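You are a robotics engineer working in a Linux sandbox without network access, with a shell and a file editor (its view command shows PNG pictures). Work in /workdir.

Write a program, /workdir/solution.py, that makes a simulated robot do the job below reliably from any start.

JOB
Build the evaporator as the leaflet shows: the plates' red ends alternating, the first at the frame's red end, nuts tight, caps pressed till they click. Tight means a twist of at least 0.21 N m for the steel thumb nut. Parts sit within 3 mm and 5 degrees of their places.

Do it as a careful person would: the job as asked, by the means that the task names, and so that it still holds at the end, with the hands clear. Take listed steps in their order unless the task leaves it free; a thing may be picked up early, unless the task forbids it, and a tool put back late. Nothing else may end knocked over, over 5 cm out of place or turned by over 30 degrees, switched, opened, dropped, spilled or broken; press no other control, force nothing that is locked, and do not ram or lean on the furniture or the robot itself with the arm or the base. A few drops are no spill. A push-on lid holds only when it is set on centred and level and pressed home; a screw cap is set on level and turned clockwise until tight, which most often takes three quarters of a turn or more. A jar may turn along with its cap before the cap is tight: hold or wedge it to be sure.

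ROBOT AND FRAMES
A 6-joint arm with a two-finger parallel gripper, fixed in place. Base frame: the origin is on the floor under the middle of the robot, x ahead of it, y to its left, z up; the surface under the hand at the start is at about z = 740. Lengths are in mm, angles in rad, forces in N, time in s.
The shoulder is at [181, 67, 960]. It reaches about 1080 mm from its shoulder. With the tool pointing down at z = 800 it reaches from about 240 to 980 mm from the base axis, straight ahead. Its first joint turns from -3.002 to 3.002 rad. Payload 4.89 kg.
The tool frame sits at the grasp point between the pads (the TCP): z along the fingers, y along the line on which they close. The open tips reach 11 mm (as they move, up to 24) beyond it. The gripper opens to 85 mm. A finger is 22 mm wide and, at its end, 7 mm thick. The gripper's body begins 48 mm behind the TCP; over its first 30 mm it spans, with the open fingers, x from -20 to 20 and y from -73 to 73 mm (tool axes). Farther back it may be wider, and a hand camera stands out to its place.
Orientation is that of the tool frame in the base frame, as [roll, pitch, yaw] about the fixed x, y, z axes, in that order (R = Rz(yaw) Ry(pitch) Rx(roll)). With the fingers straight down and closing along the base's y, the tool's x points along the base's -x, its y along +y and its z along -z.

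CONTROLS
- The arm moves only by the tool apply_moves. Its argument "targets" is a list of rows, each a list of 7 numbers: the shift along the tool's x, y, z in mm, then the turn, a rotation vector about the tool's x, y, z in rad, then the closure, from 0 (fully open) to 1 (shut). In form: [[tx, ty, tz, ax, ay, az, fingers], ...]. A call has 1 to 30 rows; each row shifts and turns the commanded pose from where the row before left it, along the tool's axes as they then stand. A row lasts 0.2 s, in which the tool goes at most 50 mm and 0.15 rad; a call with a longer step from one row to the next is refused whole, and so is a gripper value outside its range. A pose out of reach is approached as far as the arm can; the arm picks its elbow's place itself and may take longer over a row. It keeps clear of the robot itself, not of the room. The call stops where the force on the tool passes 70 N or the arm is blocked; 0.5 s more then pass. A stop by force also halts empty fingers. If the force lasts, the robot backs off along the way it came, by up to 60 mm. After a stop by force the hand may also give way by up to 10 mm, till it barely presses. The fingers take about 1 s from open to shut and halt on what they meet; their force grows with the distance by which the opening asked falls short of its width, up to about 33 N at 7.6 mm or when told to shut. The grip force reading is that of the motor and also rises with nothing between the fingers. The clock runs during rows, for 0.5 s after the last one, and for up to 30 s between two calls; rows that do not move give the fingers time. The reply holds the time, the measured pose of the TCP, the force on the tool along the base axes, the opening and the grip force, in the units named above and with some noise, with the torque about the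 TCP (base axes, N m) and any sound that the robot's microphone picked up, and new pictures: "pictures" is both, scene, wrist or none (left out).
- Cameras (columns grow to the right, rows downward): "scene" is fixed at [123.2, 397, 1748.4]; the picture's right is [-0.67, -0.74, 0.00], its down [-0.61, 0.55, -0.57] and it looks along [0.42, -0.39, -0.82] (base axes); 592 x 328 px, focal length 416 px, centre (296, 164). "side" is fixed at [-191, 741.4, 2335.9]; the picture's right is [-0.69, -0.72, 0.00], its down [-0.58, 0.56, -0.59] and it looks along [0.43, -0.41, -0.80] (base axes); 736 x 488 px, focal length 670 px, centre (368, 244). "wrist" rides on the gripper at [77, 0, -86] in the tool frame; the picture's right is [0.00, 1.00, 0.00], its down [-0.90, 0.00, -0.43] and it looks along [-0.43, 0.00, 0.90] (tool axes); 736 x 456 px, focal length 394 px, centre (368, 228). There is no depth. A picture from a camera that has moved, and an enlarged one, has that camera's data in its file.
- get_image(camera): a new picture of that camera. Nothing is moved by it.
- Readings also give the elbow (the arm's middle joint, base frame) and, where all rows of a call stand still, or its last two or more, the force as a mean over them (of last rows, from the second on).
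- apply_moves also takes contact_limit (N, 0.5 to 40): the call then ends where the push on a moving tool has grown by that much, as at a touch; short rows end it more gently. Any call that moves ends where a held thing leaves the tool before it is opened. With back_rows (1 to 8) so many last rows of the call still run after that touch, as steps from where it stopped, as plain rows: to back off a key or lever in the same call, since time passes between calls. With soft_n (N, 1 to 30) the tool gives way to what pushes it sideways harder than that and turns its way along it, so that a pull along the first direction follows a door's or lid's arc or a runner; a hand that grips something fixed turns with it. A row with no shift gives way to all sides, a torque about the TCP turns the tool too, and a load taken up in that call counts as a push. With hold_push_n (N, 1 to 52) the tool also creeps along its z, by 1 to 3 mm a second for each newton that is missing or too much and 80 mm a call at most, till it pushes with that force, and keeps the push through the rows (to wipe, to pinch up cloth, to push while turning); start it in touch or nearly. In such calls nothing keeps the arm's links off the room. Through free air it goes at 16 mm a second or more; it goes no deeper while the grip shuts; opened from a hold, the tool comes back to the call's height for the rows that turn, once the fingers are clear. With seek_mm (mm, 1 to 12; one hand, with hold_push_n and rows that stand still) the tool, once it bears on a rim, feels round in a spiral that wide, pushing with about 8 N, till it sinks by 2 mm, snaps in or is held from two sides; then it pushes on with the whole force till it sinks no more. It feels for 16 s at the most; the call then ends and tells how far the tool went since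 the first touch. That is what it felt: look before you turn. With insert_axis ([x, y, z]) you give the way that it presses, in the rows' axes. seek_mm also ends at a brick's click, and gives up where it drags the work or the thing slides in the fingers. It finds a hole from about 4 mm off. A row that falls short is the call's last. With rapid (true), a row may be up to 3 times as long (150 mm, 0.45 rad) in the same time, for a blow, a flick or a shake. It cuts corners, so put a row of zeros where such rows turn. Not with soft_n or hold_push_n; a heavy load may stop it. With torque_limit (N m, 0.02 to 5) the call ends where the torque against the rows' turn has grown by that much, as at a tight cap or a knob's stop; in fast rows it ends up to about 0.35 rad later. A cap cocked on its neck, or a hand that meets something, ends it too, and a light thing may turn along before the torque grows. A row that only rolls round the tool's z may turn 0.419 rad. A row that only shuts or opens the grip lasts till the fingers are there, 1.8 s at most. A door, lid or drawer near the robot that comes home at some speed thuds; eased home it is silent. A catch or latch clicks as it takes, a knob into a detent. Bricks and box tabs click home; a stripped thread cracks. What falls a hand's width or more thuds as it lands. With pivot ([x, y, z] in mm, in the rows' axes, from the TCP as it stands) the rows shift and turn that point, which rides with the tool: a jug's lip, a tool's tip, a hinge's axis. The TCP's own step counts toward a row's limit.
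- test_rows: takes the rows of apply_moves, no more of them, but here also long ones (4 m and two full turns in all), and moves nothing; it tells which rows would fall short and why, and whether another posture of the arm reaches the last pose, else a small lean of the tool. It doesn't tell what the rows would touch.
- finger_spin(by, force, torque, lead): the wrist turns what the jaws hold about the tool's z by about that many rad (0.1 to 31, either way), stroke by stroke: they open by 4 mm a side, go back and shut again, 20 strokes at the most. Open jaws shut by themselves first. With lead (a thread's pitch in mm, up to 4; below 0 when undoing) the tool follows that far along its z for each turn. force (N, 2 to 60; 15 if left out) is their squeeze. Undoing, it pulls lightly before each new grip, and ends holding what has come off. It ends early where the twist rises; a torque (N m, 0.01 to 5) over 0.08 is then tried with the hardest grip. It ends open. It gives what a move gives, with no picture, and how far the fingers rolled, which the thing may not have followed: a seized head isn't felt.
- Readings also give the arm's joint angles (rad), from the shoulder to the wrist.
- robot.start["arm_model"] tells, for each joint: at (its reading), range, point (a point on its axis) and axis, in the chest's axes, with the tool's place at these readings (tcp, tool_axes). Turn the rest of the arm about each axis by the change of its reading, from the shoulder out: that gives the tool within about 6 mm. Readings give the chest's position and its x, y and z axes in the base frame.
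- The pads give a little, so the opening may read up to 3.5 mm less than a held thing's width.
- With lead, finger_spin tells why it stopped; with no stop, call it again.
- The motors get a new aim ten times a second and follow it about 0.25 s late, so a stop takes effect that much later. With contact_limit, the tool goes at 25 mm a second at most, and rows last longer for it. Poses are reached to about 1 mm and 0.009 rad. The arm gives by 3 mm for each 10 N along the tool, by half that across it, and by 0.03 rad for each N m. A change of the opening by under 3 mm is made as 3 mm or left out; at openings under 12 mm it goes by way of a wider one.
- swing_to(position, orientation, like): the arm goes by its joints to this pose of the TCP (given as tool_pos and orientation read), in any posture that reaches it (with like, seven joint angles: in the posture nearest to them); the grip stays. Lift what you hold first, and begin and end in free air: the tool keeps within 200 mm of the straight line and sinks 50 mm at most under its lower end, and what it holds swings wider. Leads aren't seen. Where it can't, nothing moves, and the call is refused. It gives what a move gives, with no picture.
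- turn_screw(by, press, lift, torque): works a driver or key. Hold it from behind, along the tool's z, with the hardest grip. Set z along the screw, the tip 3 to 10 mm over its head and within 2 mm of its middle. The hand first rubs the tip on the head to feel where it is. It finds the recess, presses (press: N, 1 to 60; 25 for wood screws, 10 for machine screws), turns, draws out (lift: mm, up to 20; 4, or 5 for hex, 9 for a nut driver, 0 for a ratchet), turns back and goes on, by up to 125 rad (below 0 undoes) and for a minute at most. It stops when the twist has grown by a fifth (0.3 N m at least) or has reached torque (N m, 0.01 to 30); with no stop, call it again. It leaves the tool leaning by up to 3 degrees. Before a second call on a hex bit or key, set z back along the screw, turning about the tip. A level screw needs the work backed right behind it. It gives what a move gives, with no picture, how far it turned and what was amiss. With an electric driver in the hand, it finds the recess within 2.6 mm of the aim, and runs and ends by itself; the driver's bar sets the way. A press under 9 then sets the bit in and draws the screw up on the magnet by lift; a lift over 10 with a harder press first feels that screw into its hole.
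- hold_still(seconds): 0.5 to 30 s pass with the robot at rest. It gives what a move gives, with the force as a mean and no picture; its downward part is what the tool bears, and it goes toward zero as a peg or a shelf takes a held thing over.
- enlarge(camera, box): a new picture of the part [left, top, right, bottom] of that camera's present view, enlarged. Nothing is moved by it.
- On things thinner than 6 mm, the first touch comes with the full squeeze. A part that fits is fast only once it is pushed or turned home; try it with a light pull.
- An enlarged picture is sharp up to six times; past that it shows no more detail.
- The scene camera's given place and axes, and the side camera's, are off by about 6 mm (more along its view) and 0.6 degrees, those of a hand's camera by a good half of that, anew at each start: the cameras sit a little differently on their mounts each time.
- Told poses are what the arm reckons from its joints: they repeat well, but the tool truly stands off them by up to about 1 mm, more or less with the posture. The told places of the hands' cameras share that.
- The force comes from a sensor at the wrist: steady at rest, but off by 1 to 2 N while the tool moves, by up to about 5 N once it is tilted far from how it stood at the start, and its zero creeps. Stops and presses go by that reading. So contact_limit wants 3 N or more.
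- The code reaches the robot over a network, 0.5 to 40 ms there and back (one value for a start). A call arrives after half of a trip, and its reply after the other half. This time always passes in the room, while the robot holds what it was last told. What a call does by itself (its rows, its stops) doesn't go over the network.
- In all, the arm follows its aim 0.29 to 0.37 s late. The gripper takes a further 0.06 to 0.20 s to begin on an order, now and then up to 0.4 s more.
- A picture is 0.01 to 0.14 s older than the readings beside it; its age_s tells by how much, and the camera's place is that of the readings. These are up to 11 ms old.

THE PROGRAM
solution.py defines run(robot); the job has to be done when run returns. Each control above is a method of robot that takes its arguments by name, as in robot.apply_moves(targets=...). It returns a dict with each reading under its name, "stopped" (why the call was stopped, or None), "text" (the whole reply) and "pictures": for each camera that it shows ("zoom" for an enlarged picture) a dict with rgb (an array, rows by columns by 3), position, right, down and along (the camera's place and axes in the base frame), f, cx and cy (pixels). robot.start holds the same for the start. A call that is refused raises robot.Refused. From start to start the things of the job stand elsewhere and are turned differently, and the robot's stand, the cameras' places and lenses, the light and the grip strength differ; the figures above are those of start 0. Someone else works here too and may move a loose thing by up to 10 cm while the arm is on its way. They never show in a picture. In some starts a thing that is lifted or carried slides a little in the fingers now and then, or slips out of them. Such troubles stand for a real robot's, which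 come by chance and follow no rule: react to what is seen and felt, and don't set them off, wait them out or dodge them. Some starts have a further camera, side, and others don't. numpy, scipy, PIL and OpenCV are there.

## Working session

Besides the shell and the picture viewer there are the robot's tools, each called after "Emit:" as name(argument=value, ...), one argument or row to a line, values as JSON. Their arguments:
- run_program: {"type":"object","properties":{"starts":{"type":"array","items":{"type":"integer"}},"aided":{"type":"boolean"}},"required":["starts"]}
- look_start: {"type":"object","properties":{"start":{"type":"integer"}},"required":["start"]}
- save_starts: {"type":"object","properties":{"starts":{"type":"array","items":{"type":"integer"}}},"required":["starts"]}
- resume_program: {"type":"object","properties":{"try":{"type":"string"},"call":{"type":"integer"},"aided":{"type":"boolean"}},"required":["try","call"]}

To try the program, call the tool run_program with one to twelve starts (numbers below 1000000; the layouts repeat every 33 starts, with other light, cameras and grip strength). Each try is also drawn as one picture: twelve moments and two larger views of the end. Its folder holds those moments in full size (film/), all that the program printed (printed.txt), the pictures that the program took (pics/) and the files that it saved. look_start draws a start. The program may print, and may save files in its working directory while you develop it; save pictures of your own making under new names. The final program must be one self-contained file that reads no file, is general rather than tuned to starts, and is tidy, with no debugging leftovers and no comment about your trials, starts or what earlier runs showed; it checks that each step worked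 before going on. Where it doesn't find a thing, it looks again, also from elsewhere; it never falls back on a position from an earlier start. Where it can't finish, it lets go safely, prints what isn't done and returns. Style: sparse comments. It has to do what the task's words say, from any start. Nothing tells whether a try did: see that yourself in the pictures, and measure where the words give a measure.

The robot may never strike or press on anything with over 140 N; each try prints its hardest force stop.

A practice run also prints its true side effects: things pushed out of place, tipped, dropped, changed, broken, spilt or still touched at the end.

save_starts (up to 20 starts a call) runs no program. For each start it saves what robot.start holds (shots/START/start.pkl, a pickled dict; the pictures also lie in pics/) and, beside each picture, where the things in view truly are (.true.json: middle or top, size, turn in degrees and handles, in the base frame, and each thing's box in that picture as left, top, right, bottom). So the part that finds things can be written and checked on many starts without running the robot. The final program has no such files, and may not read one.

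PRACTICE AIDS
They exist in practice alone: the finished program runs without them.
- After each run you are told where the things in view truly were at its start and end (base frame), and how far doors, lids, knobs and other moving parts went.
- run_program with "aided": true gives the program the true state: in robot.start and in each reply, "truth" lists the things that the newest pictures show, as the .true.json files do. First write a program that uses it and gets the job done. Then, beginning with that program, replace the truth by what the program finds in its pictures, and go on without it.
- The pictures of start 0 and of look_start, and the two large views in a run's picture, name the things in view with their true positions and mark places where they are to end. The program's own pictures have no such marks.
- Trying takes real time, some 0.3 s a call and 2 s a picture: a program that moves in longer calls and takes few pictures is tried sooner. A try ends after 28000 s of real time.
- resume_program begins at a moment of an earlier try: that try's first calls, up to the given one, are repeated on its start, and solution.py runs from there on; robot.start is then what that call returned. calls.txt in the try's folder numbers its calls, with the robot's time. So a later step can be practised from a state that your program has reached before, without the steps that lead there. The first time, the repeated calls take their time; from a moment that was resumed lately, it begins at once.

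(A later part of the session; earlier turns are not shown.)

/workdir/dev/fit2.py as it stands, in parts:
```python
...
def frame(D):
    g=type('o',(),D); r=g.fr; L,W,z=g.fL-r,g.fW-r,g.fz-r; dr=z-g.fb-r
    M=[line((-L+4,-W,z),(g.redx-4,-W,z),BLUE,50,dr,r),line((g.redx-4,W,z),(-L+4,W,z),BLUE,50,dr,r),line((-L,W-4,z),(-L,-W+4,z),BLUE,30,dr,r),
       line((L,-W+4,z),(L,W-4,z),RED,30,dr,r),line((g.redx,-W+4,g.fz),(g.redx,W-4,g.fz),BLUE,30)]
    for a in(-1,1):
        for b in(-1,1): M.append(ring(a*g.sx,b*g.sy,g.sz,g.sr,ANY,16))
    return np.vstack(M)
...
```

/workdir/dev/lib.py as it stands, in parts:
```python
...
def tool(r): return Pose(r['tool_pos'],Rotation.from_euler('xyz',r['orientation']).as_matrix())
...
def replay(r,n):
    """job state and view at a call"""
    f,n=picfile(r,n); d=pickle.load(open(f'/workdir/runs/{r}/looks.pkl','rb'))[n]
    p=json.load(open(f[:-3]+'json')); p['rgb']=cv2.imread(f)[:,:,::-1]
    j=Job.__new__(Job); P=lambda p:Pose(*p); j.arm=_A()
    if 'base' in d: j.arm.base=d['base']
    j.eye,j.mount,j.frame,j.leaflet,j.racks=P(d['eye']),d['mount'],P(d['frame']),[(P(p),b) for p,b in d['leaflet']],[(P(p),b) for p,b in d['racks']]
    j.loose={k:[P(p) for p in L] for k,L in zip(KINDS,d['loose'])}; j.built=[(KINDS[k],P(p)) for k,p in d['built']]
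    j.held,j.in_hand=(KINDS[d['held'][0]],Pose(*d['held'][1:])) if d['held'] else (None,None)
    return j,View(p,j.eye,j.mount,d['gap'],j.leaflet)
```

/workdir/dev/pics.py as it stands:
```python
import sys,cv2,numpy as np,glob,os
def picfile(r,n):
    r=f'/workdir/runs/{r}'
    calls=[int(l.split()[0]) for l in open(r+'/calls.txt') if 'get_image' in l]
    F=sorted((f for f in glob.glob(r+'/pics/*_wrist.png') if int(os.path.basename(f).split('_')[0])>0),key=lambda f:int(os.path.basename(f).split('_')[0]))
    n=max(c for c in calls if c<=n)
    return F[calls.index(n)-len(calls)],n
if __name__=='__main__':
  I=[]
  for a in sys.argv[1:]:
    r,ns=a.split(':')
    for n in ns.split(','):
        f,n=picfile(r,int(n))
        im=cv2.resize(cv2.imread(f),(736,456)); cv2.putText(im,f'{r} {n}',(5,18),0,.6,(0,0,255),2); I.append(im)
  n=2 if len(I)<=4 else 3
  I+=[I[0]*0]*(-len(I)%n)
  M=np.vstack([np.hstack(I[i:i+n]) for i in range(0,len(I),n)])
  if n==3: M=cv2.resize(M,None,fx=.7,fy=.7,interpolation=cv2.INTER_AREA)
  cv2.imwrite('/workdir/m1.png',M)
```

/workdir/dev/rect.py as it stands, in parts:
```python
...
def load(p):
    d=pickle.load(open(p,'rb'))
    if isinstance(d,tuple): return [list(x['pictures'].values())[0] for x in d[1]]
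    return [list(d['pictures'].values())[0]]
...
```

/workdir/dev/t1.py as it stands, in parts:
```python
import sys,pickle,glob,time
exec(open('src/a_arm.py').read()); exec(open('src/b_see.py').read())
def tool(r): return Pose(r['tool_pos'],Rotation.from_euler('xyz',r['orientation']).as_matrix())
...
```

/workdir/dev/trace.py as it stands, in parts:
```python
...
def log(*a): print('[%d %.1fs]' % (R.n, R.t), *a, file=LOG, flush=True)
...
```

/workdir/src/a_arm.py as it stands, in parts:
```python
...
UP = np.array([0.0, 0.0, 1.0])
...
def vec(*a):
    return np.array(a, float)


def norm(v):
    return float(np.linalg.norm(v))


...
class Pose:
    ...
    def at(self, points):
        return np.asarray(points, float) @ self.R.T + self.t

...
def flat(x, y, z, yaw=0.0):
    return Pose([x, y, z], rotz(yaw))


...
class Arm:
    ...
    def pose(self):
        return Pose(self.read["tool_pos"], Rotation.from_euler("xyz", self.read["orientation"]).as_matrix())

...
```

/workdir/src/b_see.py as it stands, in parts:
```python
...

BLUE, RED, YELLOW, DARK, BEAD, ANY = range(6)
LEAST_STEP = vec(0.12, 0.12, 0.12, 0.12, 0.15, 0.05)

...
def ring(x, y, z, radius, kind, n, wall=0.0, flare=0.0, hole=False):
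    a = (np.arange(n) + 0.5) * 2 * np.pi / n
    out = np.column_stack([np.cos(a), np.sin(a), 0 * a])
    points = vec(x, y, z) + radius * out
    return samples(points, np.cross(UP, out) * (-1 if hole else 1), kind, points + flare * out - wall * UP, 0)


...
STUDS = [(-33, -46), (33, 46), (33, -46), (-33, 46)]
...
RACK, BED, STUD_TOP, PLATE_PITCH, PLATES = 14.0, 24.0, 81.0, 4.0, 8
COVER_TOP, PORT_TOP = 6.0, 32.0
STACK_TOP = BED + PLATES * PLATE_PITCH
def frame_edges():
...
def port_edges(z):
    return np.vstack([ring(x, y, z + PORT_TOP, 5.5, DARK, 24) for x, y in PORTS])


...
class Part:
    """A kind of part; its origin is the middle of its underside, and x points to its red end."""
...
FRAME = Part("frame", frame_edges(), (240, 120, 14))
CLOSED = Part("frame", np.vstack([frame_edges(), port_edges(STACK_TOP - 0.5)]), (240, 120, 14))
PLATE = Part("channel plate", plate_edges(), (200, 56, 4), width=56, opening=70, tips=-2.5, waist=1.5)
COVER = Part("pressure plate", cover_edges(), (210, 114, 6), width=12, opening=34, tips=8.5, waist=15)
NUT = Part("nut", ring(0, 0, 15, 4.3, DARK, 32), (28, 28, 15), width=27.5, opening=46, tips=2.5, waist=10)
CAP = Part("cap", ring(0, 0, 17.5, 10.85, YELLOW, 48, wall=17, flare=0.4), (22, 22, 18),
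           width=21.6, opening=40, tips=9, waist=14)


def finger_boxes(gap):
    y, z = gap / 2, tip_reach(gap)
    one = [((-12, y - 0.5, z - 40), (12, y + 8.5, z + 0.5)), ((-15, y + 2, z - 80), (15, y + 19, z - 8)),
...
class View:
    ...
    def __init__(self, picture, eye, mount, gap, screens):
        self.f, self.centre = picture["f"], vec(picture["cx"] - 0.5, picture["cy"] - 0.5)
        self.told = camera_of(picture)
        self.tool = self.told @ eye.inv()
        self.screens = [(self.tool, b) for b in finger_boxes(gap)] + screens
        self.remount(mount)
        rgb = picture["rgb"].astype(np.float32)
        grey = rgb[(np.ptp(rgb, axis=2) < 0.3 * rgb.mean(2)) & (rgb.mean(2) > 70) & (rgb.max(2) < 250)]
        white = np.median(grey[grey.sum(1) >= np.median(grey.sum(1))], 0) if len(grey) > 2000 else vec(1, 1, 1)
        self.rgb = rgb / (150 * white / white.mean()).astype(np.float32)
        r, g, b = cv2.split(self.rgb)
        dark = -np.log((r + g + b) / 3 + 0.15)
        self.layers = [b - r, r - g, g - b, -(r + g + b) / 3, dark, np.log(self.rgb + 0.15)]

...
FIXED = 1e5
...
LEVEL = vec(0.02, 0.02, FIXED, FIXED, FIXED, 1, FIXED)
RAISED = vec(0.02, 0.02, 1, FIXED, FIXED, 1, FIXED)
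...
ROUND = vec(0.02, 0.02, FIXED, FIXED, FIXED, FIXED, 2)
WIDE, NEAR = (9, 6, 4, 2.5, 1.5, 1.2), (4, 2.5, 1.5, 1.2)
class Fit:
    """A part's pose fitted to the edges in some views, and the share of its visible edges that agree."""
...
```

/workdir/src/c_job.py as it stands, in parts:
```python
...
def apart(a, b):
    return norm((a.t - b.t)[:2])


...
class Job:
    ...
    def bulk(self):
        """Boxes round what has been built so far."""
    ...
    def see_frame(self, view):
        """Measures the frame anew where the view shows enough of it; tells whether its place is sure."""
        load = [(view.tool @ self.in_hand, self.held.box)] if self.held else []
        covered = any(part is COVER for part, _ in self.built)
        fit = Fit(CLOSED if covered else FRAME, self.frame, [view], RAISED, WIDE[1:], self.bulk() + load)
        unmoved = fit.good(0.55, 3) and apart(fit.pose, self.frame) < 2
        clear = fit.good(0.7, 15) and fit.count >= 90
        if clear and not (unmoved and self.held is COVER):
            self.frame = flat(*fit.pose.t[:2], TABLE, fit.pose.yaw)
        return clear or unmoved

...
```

View /workdir/m1.png

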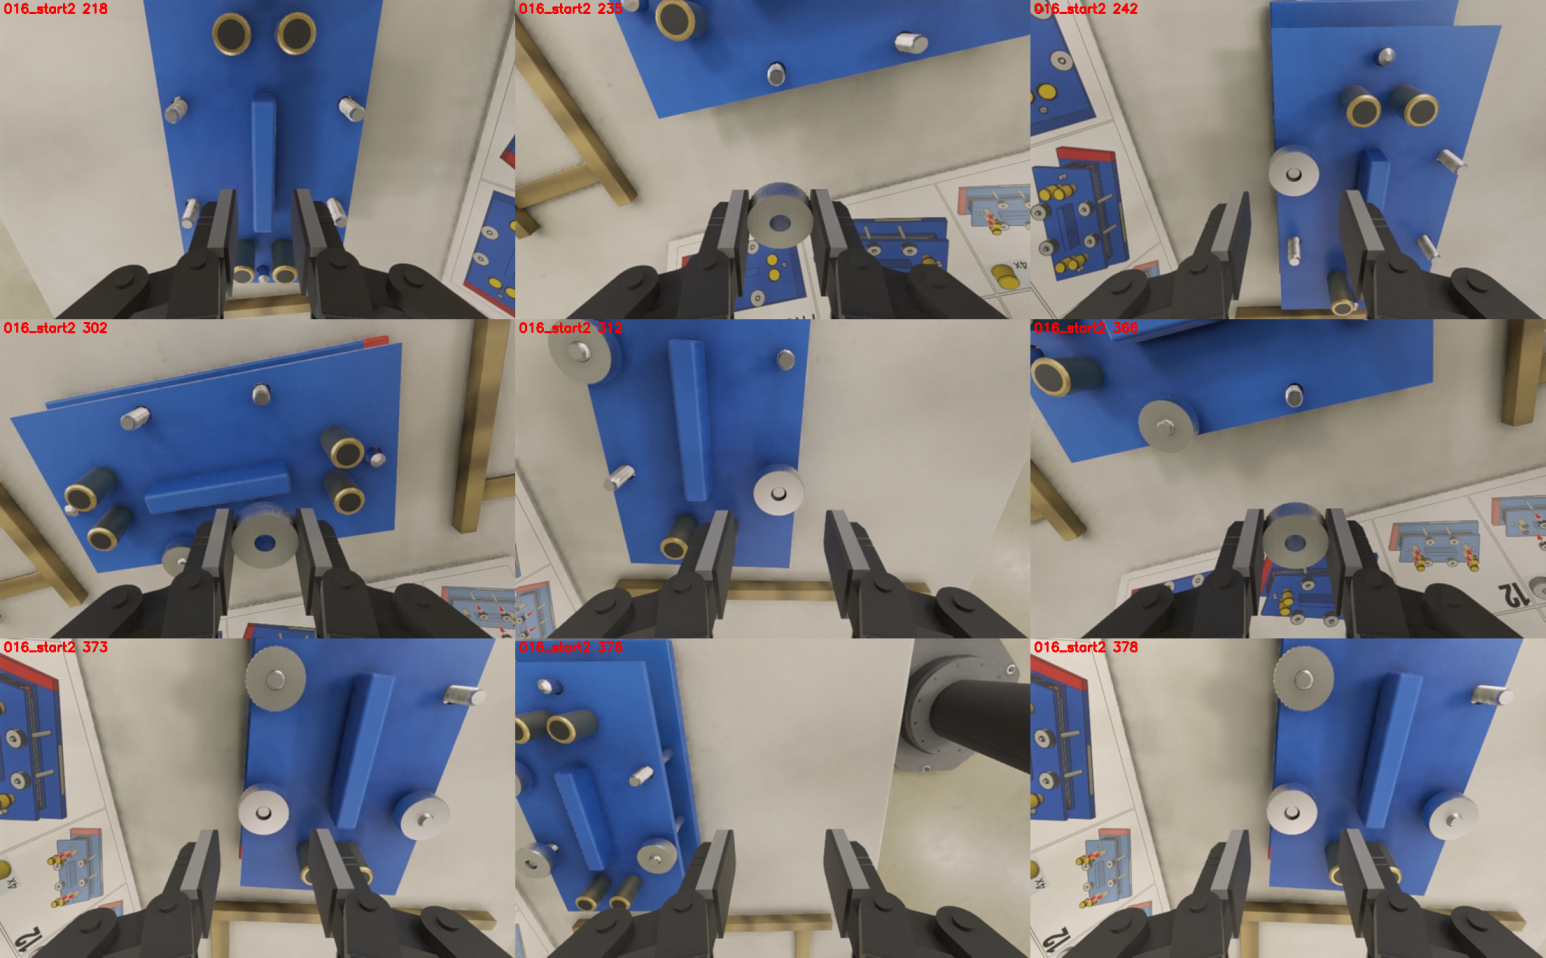

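```bash
cd /workdir && python - <<'E'
import re
s=open('src/b_see.py').read()
s=s.replace('''BLUE, RED, YELLOW, DARK, BEAD, ANY = range(6)
LEAST_STEP = vec(0.12, 0.12, 0.12, 0.12, 0.15, 0.05)''','''BLUE, RED, YELLOW, DARK, BEAD, ANY, STEEL = range(7)
LEAST_STEP = vec(0.12, 0.12, 0.12, 0.12, 0.15, 0.05, 0.12)''')
s=s.replace("dark, np.log(self.rgb + 0.15)]","dark, np.log(self.rgb + 0.15), r - b]")
s=s.replace('''CLOSED = Part("frame", np.vstack([frame_edges(), port_edges(STACK_TOP - 0.5)]), (240, 120, 14))
''','')
s=s.replace('''           width=21.6, opening=40, tips=9, waist=14)
''','''           width=21.6, opening=40, tips=9, waist=14)
STUD = Part("stud", ring(0, 0, STUD_TOP - 2, 4, STEEL, 40, wall=np.nan), (8, 8, STUD_TOP))
PORT = Part("port", ring(0, 0, STACK_TOP + PORT_TOP - 0.5, 5.5, DARK, 32), (16, 16, STACK_TOP + PORT_TOP))
NUT_FACE = Part("nut", np.vstack([ring(0, 0, 15, 4.3, ANY, 24, hole=True), ring(0, 0, 15, 13.45, ANY, 56, wall=np.nan)]), (28, 28, 15))
''')
open('src/b_see.py','w').write(s)
s=open('src/c_job.py').read()
s=s.replace("CLOSED if covered else FRAME","FRAME")
open('src/c_job.py','w').write(s)
E
cat > dev/n1.py <<'E'
from lib import *
import lib
# stud fits in held-nut views
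I=[]
for st in (1,2,3,4,9,11,12,16):
    r=f'016_start{st}'; L=pickle.load(open(f'/workdir/runs/{r}/looks.pkl','rb'))
    f0=None
    for n,d in L.items():
        if n>520: break
        if d['held'] and d['held'][0]==1: f0=Pose(*d['frame'])
        if d['held'] and d['held'][0]==2:
            j,v=replay(r,n)
            k=sum(p is NUT for p,_ in j.built); at=f0@flat(*STUDS[k],0)
            h=v.tool@j.in_hand
            hf=Fit(NUT_FACE,h,[v],vec(3,3,.02,FIXED,FIXED,FIXED,2),NEAR)
            hg=Fit(NUT_FACE,h,[v],ROUND,NEAR)
            out='held %.2f %d %s | %.2f %s'%(hf.share,hf.count,hf.pose.t-h.t,hg.share,hg.pose.t-h.t)
            if apart(v.tool,at)<90:
                ft=Fit(STUD,at,[v],LEVEL*[1,1,1,1,1,FIXED,1],NEAR[1:])
                dd=at.t+79*UP-v.camera.t
                cf=Fit(COVER,f0@flat(0,0,STACK_TOP-.3),[v],RAISED,WIDE[1:],[b for b in j.bulk() if b[1][1][0]<90]+[(h,NUT.box)])
                out+=' stud %.2f %d firm %.1f off %s vs now %s ang %.0f cover %.2f %d %.0f %s'%(ft.share,ft.count,ft.firmness,(ft.pose.t-at.t)[:2],(ft.pose.t-j.frame.at([*STUDS[k],0]))[:2],np.degrees(np.arctan2(norm(dd[:2]),-dd[2])),cf.share,cf.count,cf.firmness,cf.pose.t-f0.t)
            print(st,n,k,out)
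E
python dev/n1.py | cut -c1-220
```

```text
1 268 0 held 1.00 35 [ 0.08  0.19 -0.08] | 1.00 [0.14 0.49 0.  ]
1 271 0 held 1.00 34 [ 0.   -0.   -0.01] | 1.00 [-0.    0.01 -0.  ] stud 0.95 21 firm 9.6 off [0.16 0.86] vs now [0.16 0.86] ang 11 cover 0.97 146 40 [ 1.54  0.58 55.63]
1 333 1 held 0.83 29 [0.1  0.17 0.66] | 0.94 [ 0.83  0.3  -0.  ]
1 336 1 held 0.97 34 [0.   0.01 0.06] | 0.97 [ 0.03 -0.02 -0.  ] stud 1.00 21 firm 9.6 off [0.13 0.71] vs now [-0.95 -0.25] ang 11 cover 1.00 98 28 [ 1.11  0.92 56.1 ]
1 394 2 held 0.69 24 [0.09 0.16 0.39] | 0.71 [0.5  0.39 0.  ]
1 397 2 held 0.97 34 [-0.01 -0.    0.03] | 0.97 [-0.   -0.03 -0.  ] stud 0.86 18 firm 7.9 off [0.04 0.82] vs now [-1.01 -0.12] ang 11 cover 0.99 136 45 [ 1.36  0.75 56.2 ]
1 457 3 held 1.00 34 [0.02 0.02 0.18] | 1.00 [ 0.15 -0.03  0.  ]
1 460 3 held 1.00 34 [0.   0.   0.02] | 1.00 [ 0.02 -0.01  0.  ] stud 1.00 21 firm 9.6 off [0.23 0.91] vs now [-0.47 -0.03] ang 11 cover 1.00 83 18 [ 1.36  1.27 55.51]
2 232 0 held 1.00 35 [0.06 0.13 0.08] | 1.00 [ 0.19  0.25 -0.  ]
2 235 0 held 1.00 36 [0.01 0.01 0.03] | 1.00 [ 0.03 -0.01 -0.  ] stud 1.00 22 firm 9.7 off [-0.16 -0.58] vs now [-0.16 -0.58] ang 9 cover 1.00 82 22 [-0.02  0.09 55.57]
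2 299 1 held 0.73 27 [0.09 0.16 0.1 ] | 0.72 [0.28 0.35 0.  ]
2 302 1 held 1.00 36 [ 0.01 -0.01 -0.08] | 1.00 [-0.03  0.03  0.  ] stud 0.86 19 firm 8.9 off [-0.74  0.24] vs now [-0.74  0.24] ang 9 cover 0.91 138 32 [-0.26  0.34 55.71]
2 363 2 held 0.86 30 [0.05 0.11 0.12] | 0.86 [ 0.2   0.18 -0.  ]
2 366 2 held 1.00 35 [0.   0.01 0.05] | 1.00 [ 0.03 -0.02 -0.  ] stud 1.00 22 firm 9.7 off [-0.16 -0.22] vs now [ 0.15 -0.42] ang 9 cover 1.00 75 16 [-0.08  0.57 55.95]
3 275 0 held 1.00 35 [-0.1  -0.17  0.69] | 1.00 [ 0.21 -0.72 -0.  ]
3 278 0 held 1.00 35 [-0.   -0.01 -0.04] | 1.00 [-0.02  0.01  0.  ] stud 0.95 21 firm 9.7 off [-0.02  0.75] vs now [-0.02  0.75] ang 10 cover 0.99 150 40 [ 0.28 -0.9  55.74]
3 335 1 held 0.74 26 [-0.1  -0.16  0.78] | 1.00 [ 0.16 -0.97 -0.  ]
3 338 1 held 0.94 33 [0.   0.01 0.14] | 0.94 [ 0.06 -0.08 -0.  ] stud 1.00 22 firm 9.7 off [0.46 0.54] vs now [0.46 0.54] ang 10 cover 1.00 97 27 [ 0.6  -0.62 55.8 ]
3 394 2 held 1.00 35 [-0.07 -0.15  0.5 ] | 1.00 [ 0.21 -0.5   0.  ]
3 397 2 held 0.97 34 [-0.01 -0.01 -0.01] | 0.97 [-0.02 -0.01 -0.  ] stud 0.95 21 firm 9.7 off [-0.21  0.8 ] vs now [-0.86  1.41] ang 9 cover 0.98 113 39 [ 0.28 -0.66 56.03]
3 460 3 held 1.00 34 [-0.18 -0.02  0.64] | 1.00 [-0.48 -0.82 -0.  ]
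3 463 3 held 1.00 37 [ 0.01  0.01 -0.15] | 1.00 [-0.05  0.18 -0.  ] stud 1.00 22 firm 9.1 off [0.3  0.69] vs now [-0.41  1.  ] ang 19 cover 1.00 54 7 [ 0.48 -0.67 55.59]
3 466 3 held 0.68 25 [ 0.01 -0.   -0.01] | 0.68 [0.02 0.   0.  ]
3 468 3 held 1.00 37 [ 0.    0.   -0.06] | 1.00 [-0.02  0.06 -0.  ] stud 1.00 21 firm 9.1 off [0.12 0.63] vs now [-0.6   0.94] ang 19 cover 1.00 51 6 [ 0.23 -0.76 55.68]
3 471 3 held 0.68 25 [ 0.01 -0.01  0.01] | 0.68 [ 0.01 -0.02 -0.  ]
3 473 3 held 1.00 37 [ 0.01  0.01 -0.05] | 1.00 [-0.01  0.07 -0.  ] stud 1.00 22 firm 9.1 off [0.11 0.65] vs now [-0.61  0.95] ang 19 cover 1.00 51 6 [ 0.24 -0.74 55.57]
3 476 3 held 0.68 25 [ 0. -0.  0.] | 0.68 [ 0.01 -0.01 -0.  ]
3 478 3 held 1.00 37 [ 0.01  0.   -0.05] | 1.00 [-0.01  0.06 -0.  ] stud 1.00 22 firm 9.1 off [0.34 0.69] vs now [-0.32  1.47] ang 18 cover 1.00 50 6 [ 0.45 -0.71 55.59]
3 481 3 held 0.68 25 [ 0. -0.  0.] | 0.68 [ 0.   -0.01 -0.  ]
3 483 3 held 1.00 37 [ 0.01  0.   -0.04] | 1.00 [-0.01  0.05 -0.  ] stud 1.00 21 firm 9.1 off [0.24 0.72] vs now [-0.42  1.5 ] ang 18 cover 1.00 50 6 [ 0.39 -0.65 55.59]
3 486 3 held 0.68 25 [ 0.    0.   -0.01] | 0.68 [0.01 0.   0.  ]
3 488 3 held 1.00 37 [-0.    0.   -0.04] | 1.00 [-0.02  0.05  0.  ] stud 1.00 21 firm 9.1 off [0.38 0.63] vs now [-0.28  1.41] ang 18 cover 1.00 50 6 [ 0.51 -0.7  55.63]
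3 491 3 held 0.68 25 [ 0.01 -0.   -0.01] | 0.68 [ 0.02 -0.    0.  ]
4 240 0 held 1.00 35 [-0.06 -0.19 -0.12] | 1.00 [-0.27 -0.51  0.  ]
4 243 0 held 0.91 31 [ 0.   -0.   -0.02] | 0.91 [-0.    0.01 -0.  ] stud 0.91 20 firm 9.6 off [0.54 0.85] vs now [0.54 0.85] ang 11 cover 0.97 151 41 [ 0.47 -0.67 56.19]
4 250 0 held 0.91 31 [ 0.02  0.01 -0.02] | 0.91 [0.03 0.03 0.  ] stud 0.91 20 firm 9.6 off [0.58 0.67] vs now [0.45 0.55] ang 11 cover 0.97 148 41 [ 0.47 -0.84 56.26]
4 312 1 held 0.53 19 [-0.08 -0.17 -0.25] | 0.75 [-0.57 -0.52 -0.  ]
4 315 1 held 0.94 34 [0.01 0.01 0.01] | 0.94 [0.01 0.01 0.  ] stud 0.91 20 firm 9.6 off [0.22 0.67] vs now [0.19 0.7 ] ang 11 cover 1.00 93 24 [-0.01 -0.52 55.77]
4 322 1 held 0.94 34 [0.   0.   0.02] | 0.94 [ 0.01 -0.02  0.  ] stud 0.95 21 firm 9.6 off [0.18 0.33] vs now [0.16 0.36] ang 11 cover 1.00 92 24 [-0.05 -0.88 55.81]
4 385 2 held 0.69 24 [ 0.03  0.04 -0.31] | 0.71 [-0.19  0.22 -0.  ]
4 388 2 held 1.00 35 [ 0.01 -0.02 -0.17] | 1.00 [-0.03  0.11 -0.  ] stud 0.96 22 firm 9.7 off [0.09 0.86] vs now [-0.1   1.56] ang 11 cover 0.97 111 37 [ 0.38 -0.42 56.18]
4 452 3 held 0.91 32 [-0.05 -0.12 -0.29] | 0.89 [-0.34 -0.14 -0.  ]
4 455 3 held 0.94 34 [-0.   -0.01 -0.01] | 0.94 [-0.01 -0.01 -0.  ] stud 0.91 20 firm 9.7 off [0.27 0.65] vs now [0.41 1.02] ang 10 cover 1.00 70 15 [-0.   -0.55 55.97]
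4 458 3 held 1.00 36 [ 0.   -0.02 -0.07] | 1.00 [ 0.06  0.   -0.  ]
4 460 3 held 0.92 33 [-0.01 -0.01 -0.04] | 0.92 [-0.04  0.02 -0.  ] stud 0.91 20 firm 9.6 off [0.17 0.36] vs now [-1.34  0.57] ang 11 cover 1.00 67 14 [-0.05 -0.86 56.07]
4 463 3 held 1.00 36 [ 0.   -0.01 -0.06] | 1.00 [ 0.04  0.01 -0.  ]
4 465 3 held 0.86 31 [-0.01 -0.   -0.  ] | 0.86 [-0.02  0.01  0.  ] stud 0.95 21 firm 9.6 off [0.38 0.42] vs now [-1.14  0.63] ang 11 cover 1.00 69 15 [ 0.06 -0.7  56.22]
4 468 3 held 1.00 36 [ 0.   -0.02 -0.05] | 1.00 [ 0.04  0.   -0.  ]
4 470 3 held 0.89 32 [-0.01 -0.   -0.01] | 0.89 [-0.02  0.    0.  ] stud 0.95 21 firm 9.6 off [0.58 0.71] vs now [-0.88  0.87] ang 11 cover 1.00 69 14 [ 0.27 -0.47 56.1 ]
4 473 3 held 1.00 36 [ 0.   -0.01 -0.04] | 1.00 [ 0.03 -0.   -0.  ]
4 475 3 held 0.89 32 [-0.01 -0.01 -0.03] | 0.89 [-0.04  0.02  0.  ] stud 0.95 21 firm 9.6 off [0.37 0.44] vs now [-1.03  0.5 ] ang 11 cover 1.00 67 14 [ 0.14 -0.8  56.04]
9 268 0 held 0.38 13 [ 0.01  0.08 -0.41] | 0.94 [-0.17  1.57 -0.  ]
9 271 0 held 0.97 32 [ 0.01  0.   -0.03] | 0.97 [0.   0.02 0.  ] stud 1.00 21 firm 9.5 off [-0.24 -0.13] vs now [-0.24 -0.13] ang 13 cover 0.89 142 33 [-0.72 -0.05 55.94]
9 338 1 held 1.00 35 [0.05 0.18 0.4 ] | 1.00 [ 0.49  0.43 -0.  ]
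9 341 1 held 0.80 28 [-0.01  0.    0.15] | 0.80 [ 0.05 -0.08  0.  ] stud 1.00 21 firm 9.5 off [-0.19 -0.3 ] vs now [-0.06 -0.43] ang 13 cover 0.99 94 26 [-1.04 -0.01 55.66]
9 403 2 held 0.79 27 [0.03 0.18 0.54] | 0.94 [ 0.6  0.6 -0. ]
9 406 2 held 1.00 34 [ 0.01 -0.01 -0.11] | 1.00 [-0.04  0.06  0.  ] stud 0.90 19 firm 8.8 off [-0.68 -0.09] vs now [-0.25  0.43] ang 13 cover 0.94 116 39 [-0.8   0.31 55.77]
9 465 3 held 0.88 30 [ 0.03  0.19 -0.18] | 0.97 [-0.05  0.59 -0.  ]
9 468 3 held 0.97 33 [ 0.   -0.02  0.03] | 0.97 [ 0.02 -0.05 -0.  ] stud 1.00 21 firm 9.6 off [-0.22 -0.  ] vs now [0.23 0.68] ang 12 cover 0.99 105 34 [-1.05  0.35 55.83]
11 249 0 held 0.71 25 [-0.05 -0.19 -0.02] | 0.94 [-0.22 -0.73 -0.  ]
11 252 0 held 1.00 35 [ 0.   -0.01 -0.04] | 1.00 [-0.02  0.01  0.  ] stud 0.77 17 firm 6.9 off [0.04 0.53] vs now [0.04 0.53] ang 11 cover 0.97 151 39 [-0.1  -0.57 55.84]
11 319 1 held 0.56 19 [-0.06 -0.14  0.03] | 1.00 [-0.39 -0.99 -0.  ]
11 322 1 held 1.00 33 [-0.    0.01  0.1 ] | 1.00 [ 0.05 -0.04  0.  ] stud 1.00 22 firm 9.7 off [0.02 0.5 ] vs now [0.02 0.5 ] ang 10 cover 1.00 92 24 [-0.46 -0.29 55.79]
11 330 1 held 1.00 33 [-0.    0.01  0.07] | 1.00 [ 0.04 -0.03  0.  ] stud 1.00 21 firm 9.6 off [0.19 0.13] vs now [0.19 0.13] ang 11 cover 1.00 92 24 [-0.29 -0.65 55.79]
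11 387 2 held 0.94 32 [-0.04 -0.06 -0.27] | 0.91 [-0.3   0.03 -0.  ]
11 390 2 held 1.00 34 [-0.01 -0.01 -0.04] | 1.00 [-0.03  0.02 -0.  ] stud 0.90 19 firm 8.7 off [-0.16  0.32] vs now [-0.16  0.32] ang 15 cover 0.96 88 29 [-0.24 -0.74 55.84]
11 454 3 held 1.00 36 [ 0.01  0.11 -0.89] | 1.00 [0.38 0.26 0.  ]
11 457 3 held 0.97 36 [0.   0.03 0.22] | 0.97 [ 0.06 -0.04  0.  ] stud 0.77 24 firm 10.1 off [-0.1   0.11] vs now [-0.13  0.04] ang 2 cover 0.85 135 48 [ 0.06 -0.34 56.04]
12 273 0 held 1.00 35 [0.08 0.19 0.15] | 1.00 [0.31 0.38 0.  ]
12 276 0 held 1.00 35 [ 0.01  0.   -0.04] | 1.00 [0.01 0.04 0.  ] stud 1.00 22 firm 9.7 off [-0.37  0.06] vs now [-0.37  0.06] ang 10 cover 0.99 149 39 [-0.88 -0.12 55.91]
12 342 1 held 1.00 35 [-0.04 -0.09  0.36] | 1.00 [ 0.19 -0.28 -0.  ]
12 345 1 held 0.91 32 [-0.    0.01  0.09] | 0.89 [ 0.03 -0.05  0.  ] stud 1.00 22 firm 9.7 off [-0.4  -0.12] vs now [-0.11  0.21] ang 10 cover 1.00 91 23 [-1.13  0.12 55.77]
12 401 2 held 1.00 34 [0.09 0.15 0.16] | 1.00 [ 0.3   0.25 -0.  ]
12 404 2 held 1.00 34 [0.01 0.01 0.01] | 1.00 [ 0.02  0.01 -0.  ] stud 1.00 22 firm 9.7 off [-0.66  0.05] vs now [-0.41  0.33] ang 10 cover 0.97 111 39 [-1.11  0.16 55.75]
12 487 3 held 0.98 53 [-0.08 -0.01  0.04] | 0.98 [-0.11 -0.02  0.  ]
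12 490 3 held 1.00 54 [-0.19 -0.21 -0.87] | 1.00 [-0.31 -0.35  0.  ] stud 1.00 21 firm 9.2 off [-0.14  0.44] vs now [0.12 0.8 ] ang 17 cover 1.00 127 39 [-0.76  0.66 55.81]
16 293 0 held 0.80 28 [0.01 0.04 0.09] | 0.80 [0.09 0.07 0.  ]
16 296 0 held 1.00 35 [ 0.   -0.01 -0.06] | 1.00 [-0.03  0.03 -0.  ] stud 1.00 22 firm 9.6 off [0.13 0.71] vs now [0.13 0.71] ang 12 cover 0.97 154 41 [-0.3   0.2  56.11]
16 366 1 held 0.71 25 [-0.02  0.19  0.41] | 0.77 [ 0.28  0.68 -0.  ]
16 369 1 held 1.00 35 [-0.01  0.01  0.1 ] | 1.00 [ 0.04 -0.05 -0.  ] stud 1.00 22 firm 9.6 off [0.36 0.06] vs now [ 0.18 -0.17] ang 12 cover 1.00 97 27 [-0.34 -0.03 55.96]
16 427 2 held 1.00 35 [0.06 0.19 0.35] | 1.00 [ 0.46  0.39 -0.  ]
16 430 2 held 1.00 35 [ 0.01 -0.   -0.04] | 1.00 [-0.    0.02  0.  ] stud 1.00 22 firm 9.6 off [0.19 0.24] vs now [-0.06  0.57] ang 12 cover 0.93 129 41 [-0.11 -0.03 55.96]
16 497 3 held 0.42 15 [0.06 0.13 0.36] | 0.86 [0.63 0.88 0.  ]
16 500 3 held 0.97 34 [-0.    0.01  0.13] | 0.94 [ 0.07 -0.08 -0.  ] stud 1.00 22 firm 9.6 off [-0.17  0.37] vs now [0.13 0.43] ang 12 cover 1.00 98 28 [-0.85  0.29 55.75]
```

```bash
cd /workdir && for s in 4 11; do grep -v stroke runs/016_start$s/log.txt | awk '/MOUNT nut/{f=1} f' | head -62 | cut -c1-135 | grep -v "take nut"; echo; done
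```

```text
[228 321.8s] MOUNT nut [-33. -46.  68.]
[230 324.7s]  take -> False share 0.28 n 9 firm 2 z 740.0 gap 45.6 lean 0.21 roll 0.29
[240 336.7s]    held True share 1.00 n 32 firm 11 z 740.2 moved [-0.25, -0.52, -0.0] [0. 0. 0.] gap 26.8
[241 338.9s]  take -> True share 1.00 n 32 firm 11 z 740.2 gap 26.8 lean 0.00 roll -0.04
[243 341.8s]    held True share 1.00 n 32 firm 11 z 851.2 moved [0.01, -0.02, -0.0] [0. 0. 0.] gap 26.8
[243 341.8s]    frame True share 0.71 n 115 firm 29 z 741.4 moved [-0.13, -0.04] -0.06
[247 347.2s]    ! apply_moves {'contact_limit': 5} [468.3, -409.4, 845.0] F [-0.2, 0.6, -0.4] gap 26.8 stopped in row 4: the force on t
[250 350.0s]    held True share 1.00 n 32 firm 11 z 850.1 moved [0.0, 0.01, -0.0] [ 0.  0. -0.] gap 26.8
[250 350.0s]    frame True share 0.72 n 115 firm 28 z 741.5 moved [0.08, 0.13] -0.01
[255 356.5s]    ! apply_moves {'contact_limit': 5} [468.6, -409.1, 844.7] F [-0.6, 0.7, -0.7] gap 26.8 stopped in row 4: the force on t
[256 362.4s]    ! apply_moves {'hold_push_n': 8, 'seek_mm': 4, 'insert_axis': [0.004999979166692708, 0.0015926330083668482, 0.999986231
[256 362.4s]  placed: over by -0.4 F [-1.3  0.9  6.3]
[260 368.9s]    frame True share 0.83 n 30 firm 13 z 740.0 moved [0.0, 0.0] 0.0
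[302 442.6s] MOUNT nut [33. 46. 68.]
[312 455.5s]    held True share 1.00 n 32 firm 11 z 740.1 moved [-0.55, -0.53, -0.0] [-0.  0.  0.] gap 27.6
[313 457.7s]  take -> True share 1.00 n 32 firm 11 z 740.1 gap 27.6 lean 0.01 roll -0.05
[315 460.8s]    held True share 1.00 n 32 firm 11 z 849.9 moved [-0.01, 0.0, 0.0] [-0.  0.  0.] gap 27.6
[315 460.8s]    frame True share 0.96 n 43 firm 19 z 740.7 moved [0.0, 0.0] 0.0
[319 466.2s]    ! apply_moves {'contact_limit': 5} [478.9, -521.5, 844.1] F [-0.1, 0.1, -0.6] gap 27.6 stopped in row 4: the force on t
[322 468.9s]    held True share 1.00 n 32 firm 11 z 850.1 moved [0.02, -0.01, 0.0] [0. 0. 0.] gap 27.6
[322 468.9s]    frame True share 0.95 n 42 firm 18 z 740.7 moved [0.0, 0.0] 0.0
[325 473.2s]    ! apply_moves {'contact_limit': 5} [478.8, -521.6, 843.9] F [-0.3, 0.0, -0.3] gap 27.6 stopped in row 4: the force on t
[326 479.8s]    ! apply_moves {'hold_push_n': 8, 'seek_mm': 4, 'insert_axis': [-0.0029999955000020256, 0.0035926296944117347, 0.9999890
[326 479.8s]  placed: over by 0.1 F [-0.3  0.9  6.5]
[330 486.3s]    frame True share 0.93 n 109 firm 39 z 740.3 moved [0.3, 0.52] 0.16
[371 558.7s] MOUNT nut [ 33. -46.  68.]
[385 575.9s]    held True share 1.00 n 32 firm 11 z 740.4 moved [-0.18, 0.22, -0.0] [0. 0. 0.] gap 27.2
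[386 578.1s]  take -> True share 1.00 n 32 firm 11 z 740.4 gap 27.2 lean 0.00 roll 0.04
[388 581.2s]    held True share 1.00 n 32 firm 11 z 850.0 moved [-0.0, 0.0, -0.0] [0. 0. 0.] gap 27.2
[388 581.2s]    frame True share 0.74 n 93 firm 28 z 740.8 moved [-0.22, -0.65] -0.48
[392 587.2s]    ! apply_moves {'contact_limit': 5} [418.4, -451.5, 833.9] F [-0.4, -0.1, -0.2] gap 26.8 stopped in row 7: the force on 
[392 587.2s]  placed: over by 0.1 F [-0.4 -0.1 -0.2]
[396 593.9s]    frame True share 0.93 n 54 firm 20 z 740.2 moved [0.0, 0.0] -0.0
[441 673.8s] MOUNT nut [-33.  46.  68.]
[452 688.8s]    held True share 1.00 n 32 firm 11 z 740.1 moved [-0.32, -0.14, -0.0] [-0.  0.  0.] gap 27.6
[453 691.0s]  take -> True share 1.00 n 32 firm 11 z 740.1 gap 27.6 lean 0.00 roll -0.01
[455 694.1s]    held True share 1.00 n 32 firm 11 z 851.7 moved [0.02, -0.01, 0.0] [-0.  0.  0.] gap 27.6
[455 694.1s]    frame False share 0.50 n 19 firm 5 z 740.0 moved [0.0, 0.0] -0.0
[455 694.1s] FIND FRAME
[458 698.4s]    frame True share 0.74 n 118 firm 28 z 741.5 moved [-1.12, 1.12] 0.3
[460 701.4s]    held True share 1.00 n 32 firm 11 z 850.1 moved [-0.02, 0.01, 0.0] [-0. -0. -0.] gap 27.6
[460 701.4s]    frame False share 0.46 n 17 firm 5 z 740.1 moved [0.0, 0.0] -0.0
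[460 701.4s] FIND FRAME
[463 705.7s]    frame True share 0.70 n 108 firm 24 z 741.4 moved [0.0, 0.0] -0.0
[465 708.7s]    held True share 1.00 n 32 firm 11 z 850.1 moved [-0.03, 0.01, 0.0] [-0.  0. -0.] gap 27.6
[465 708.7s]    frame False share 0.84 n 21 firm 7 z 740.4 moved [0.0, 0.0] -0.0
[465 708.7s] FIND FRAME
[468 713.0s]    frame True share 0.73 n 117 firm 28 z 741.6 moved [0.03, -0.06] 0.03
[470 716.0s]    held True share 1.00 n 32 firm 11 z 849.7 moved [-0.02, 0.01, 0.0] [-0.  0.  0.] gap 27.6
[470 716.0s]    frame False share 0.46 n 17 firm 5 z 740.1 moved [0.0, 0.0] 0.0
[470 716.0s] FIND FRAME
[473 720.3s]    frame True share 0.72 n 115 firm 23 z 741.5 moved [0.01, -0.1] 0.03
[475 723.4s]    held True share 1.00 n 32 firm 11 z 849.8 moved [-0.02, 0.0, 0.0] [-0.  0. -0.] gap 27.6
[475 723.4s]    frame True share 0.83 n 20 firm 7 z 740.4 moved [0.0, 0.0] -0.0
[479 728.7s]    ! apply_moves {'contact_limit': 5} [529.3, -478.3, 844.7] F [-2.0, 0.6, 0.2] gap 27.6 stopped in row 4: the force on th
[480 735.5s]    ! apply_moves {'hold_push_n': 8, 'seek_mm': 4, 'insert_axis': [-0.0029999955000020243, -0.0005926508881604557, 0.999995
[480 735.5s]  placed: over by -0.4 F [-1.3  0.8  6.2]

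[228 310.5s] MOUNT nut [-33. -46.  68.]
[230 312.9s]  take -> False share 0.28 n 9 firm 3 z 740.0 gap 45.4 lean 0.00 roll 0.36
[232 316.9s]  take -> False share 0.00 n 0 firm 0 z 740.0 gap 45.4 lean 0.61 roll 0.03
[234 319.1s]  take -> False share 0.19 n 6 firm 1 z 740.0 gap 45.4 lean 0.60 roll 0.04
[236 321.6s]  take -> False share 0.00 n 0 firm 0 z 740.0 gap 45.4 lean 0.00 roll -0.02
[249 334.3s]    held True share 1.00 n 32 firm 11 z 739.9 moved [-0.23, -0.72, 0.0] [ 0.  0. -0.] gap 27.5
[250 336.4s]  take -> True share 1.00 n 32 firm 11 z 739.9 gap 27.5 lean 0.00 roll -0.03
[252 339.7s]    held True share 1.00 n 32 firm 11 z 851.9 moved [0.01, -0.01, 0.0] [0. 0. 0.] gap 27.5
[252 339.7s]    frame True share 0.94 n 77 firm 14 z 739.8 moved [0.0, 0.0] -0.0
[256 345.5s]    ! apply_moves {'contact_limit': 5} [515.0, -481.2, 833.5] F [-0.3, 0.2, 0.3] gap 27.5 stopped in row 7: the force on th
[256 345.5s]  placed: over by 0.1 F [-0.3  0.2  0.3]
[260 351.7s]    frame True share 0.98 n 56 firm 13 z 740.1 moved [0.0, 0.0] -0.0
[307 429.9s] MOUNT nut [33. 46. 68.]
[319 444.2s]    held True share 1.00 n 32 firm 11 z 740.2 moved [-0.4, -1.01, -0.0] [ 0. -0. -0.] gap 26.2
[320 446.4s]  take -> True share 1.00 n 32 firm 11 z 740.2 gap 26.2 lean 0.00 roll -0.02
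[322 449.4s]    held True share 0.91 n 29 firm 10 z 849.9 moved [0.02, -0.01, 0.0] [ 0.  0. -0.] gap 26.2
[322 449.4s]    frame True share 0.89 n 40 firm 17 z 740.7 moved [0.0, 0.0] -0.0
[327 455.8s]    ! apply_moves {'contact_limit': 5} [558.1, -586.7, 845.6] F [0.0, -0.1, -0.9] gap 26.2 stopped in row 5: the force on t
[330 458.4s]    held True share 1.00 n 32 firm 11 z 849.9 moved [0.0, -0.01, 0.0] [ 0.  0. -0.] gap 26.2
[330 458.4s]    frame True share 0.91 n 42 firm 18 z 740.7 moved [0.0, 0.0] -0.0
[333 463.1s]    ! apply_moves {'contact_limit': 5} [558.2, -586.3, 834.4] F [-0.1, 0.5, 0.5] gap 26.2 stopped in row 6: the force on th
[333 463.1s]  placed: over by 0.2 F [-0.1  0.5  0.5]
[337 469.2s]    frame True share 0.92 n 72 firm 28 z 740.3 moved [0.0, 0.0] -0.0
[377 539.4s] MOUNT nut [ 33. -46.  68.]
[387 551.7s]    held True share 1.00 n 32 firm 10 z 740.5 moved [-0.29, 0.01, -0.0] [-0.  0.  0.] gap 26.9
[388 553.9s]  take -> True share 1.00 n 32 firm 10 z 740.5 gap 26.9 lean 0.10 roll 0.05
[390 557.1s]    held True share 1.00 n 32 firm 10 z 850.4 moved [0.01, -0.02, -0.0] [-0.  0.  0.] gap 26.9
[390 557.1s]    frame True share 0.75 n 73 firm 18 z 740.3 moved [0.0, 0.0] -0.0
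[393 561.9s]    ! apply_moves {'contact_limit': 5} [479.6, -536.3, 834.5] F [-0.4, -0.2, 0.6] gap 26.9 stopped in row 7: the force on t
[393 561.9s]  placed: over by 0.0 F [-0.4 -0.2  0.6]
[397 568.2s]    frame True share 0.86 n 107 firm 39 z 740.5 moved [-0.06, -0.01] 0.01
[445 648.0s] MOUNT nut [-33.  46.  68.]
[454 658.4s]    held True share 0.94 n 30 firm 13 z 740.0 moved [0.4, 0.28, -0.0] [-0.  0.  0.] gap 28.2
[455 660.6s]  take -> True share 0.94 n 30 firm 13 z 740.0 gap 28.2 lean 0.30 roll 2.55
[457 664.5s]    held False share 0.22 n 7 firm 1 z 848.8 moved [0.0, 0.0, 0.0] [0. 0. 0.] gap 28.2
[457 664.5s]    frame True share 0.94 n 81 firm 33 z 740.5 moved [0.0, 0.0] 0.0
[465 674.3s]    ! apply_moves {'contact_limit': 5} [595.1, -532.9, 836.6] F [0.0, -1.1, 1.1] gap 28.2 stopped in row 6: the force on th
[465 674.3s]  placed: over by 0.2 F [ 0.  -1.1  1.1]
[469 680.8s]    frame False share 1.00 n 4 firm 0 z 740.0 moved [0.0, 0.0] 0.0
[469 680.8s] FIND FRAME
[472 687.4s]    frame True share 0.74 n 64 firm 21 z 740.7 moved [0.0, 0.0] 0.0
[474 692.8s]    frame False share 0.00 n 0 firm 0 z 740.0 moved [0.0, 0.0] 0.0
[474 692.8s] FIND FRAME
[477 699.4s]    frame True share 0.71 n 101 firm 23 z 741.4 moved [-0.69, -0.39] -0.02
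[479 704.8s]    frame False share 0.00 n 0 firm 0 z 740.0 moved [0.0, 0.0] -0.0
[479 704.8s] FIND FRAME
[482 711.4s]    frame True share 0.69 n 99 firm 22 z 741.5 moved [0.0, 0.0] -0.0
[484 716.7s]    frame False share 0.00 n 0 firm 0 z 740.0 moved [0.0, 0.0] -0.0
[484 716.7s] FIND FRAME
[487 723.3s]    frame True share 0.69 n 98 firm 22 z 741.5 moved [0.0, 0.0] -0.0
[489 728.7s]    frame False share 0.00 n 0 firm 0 z 740.0 moved [0.0, 0.0] -0.0
[489 728.7s] FIND FRAME
[492 735.3s]    frame True share 0.71 n 101 firm 23 z 741.4 moved [0.14, 0.09] 0.01
[494 740.7s]    frame False share 0.00 n 0 firm 0 z 740.0 moved [0.0, 0.0] 0.0
```

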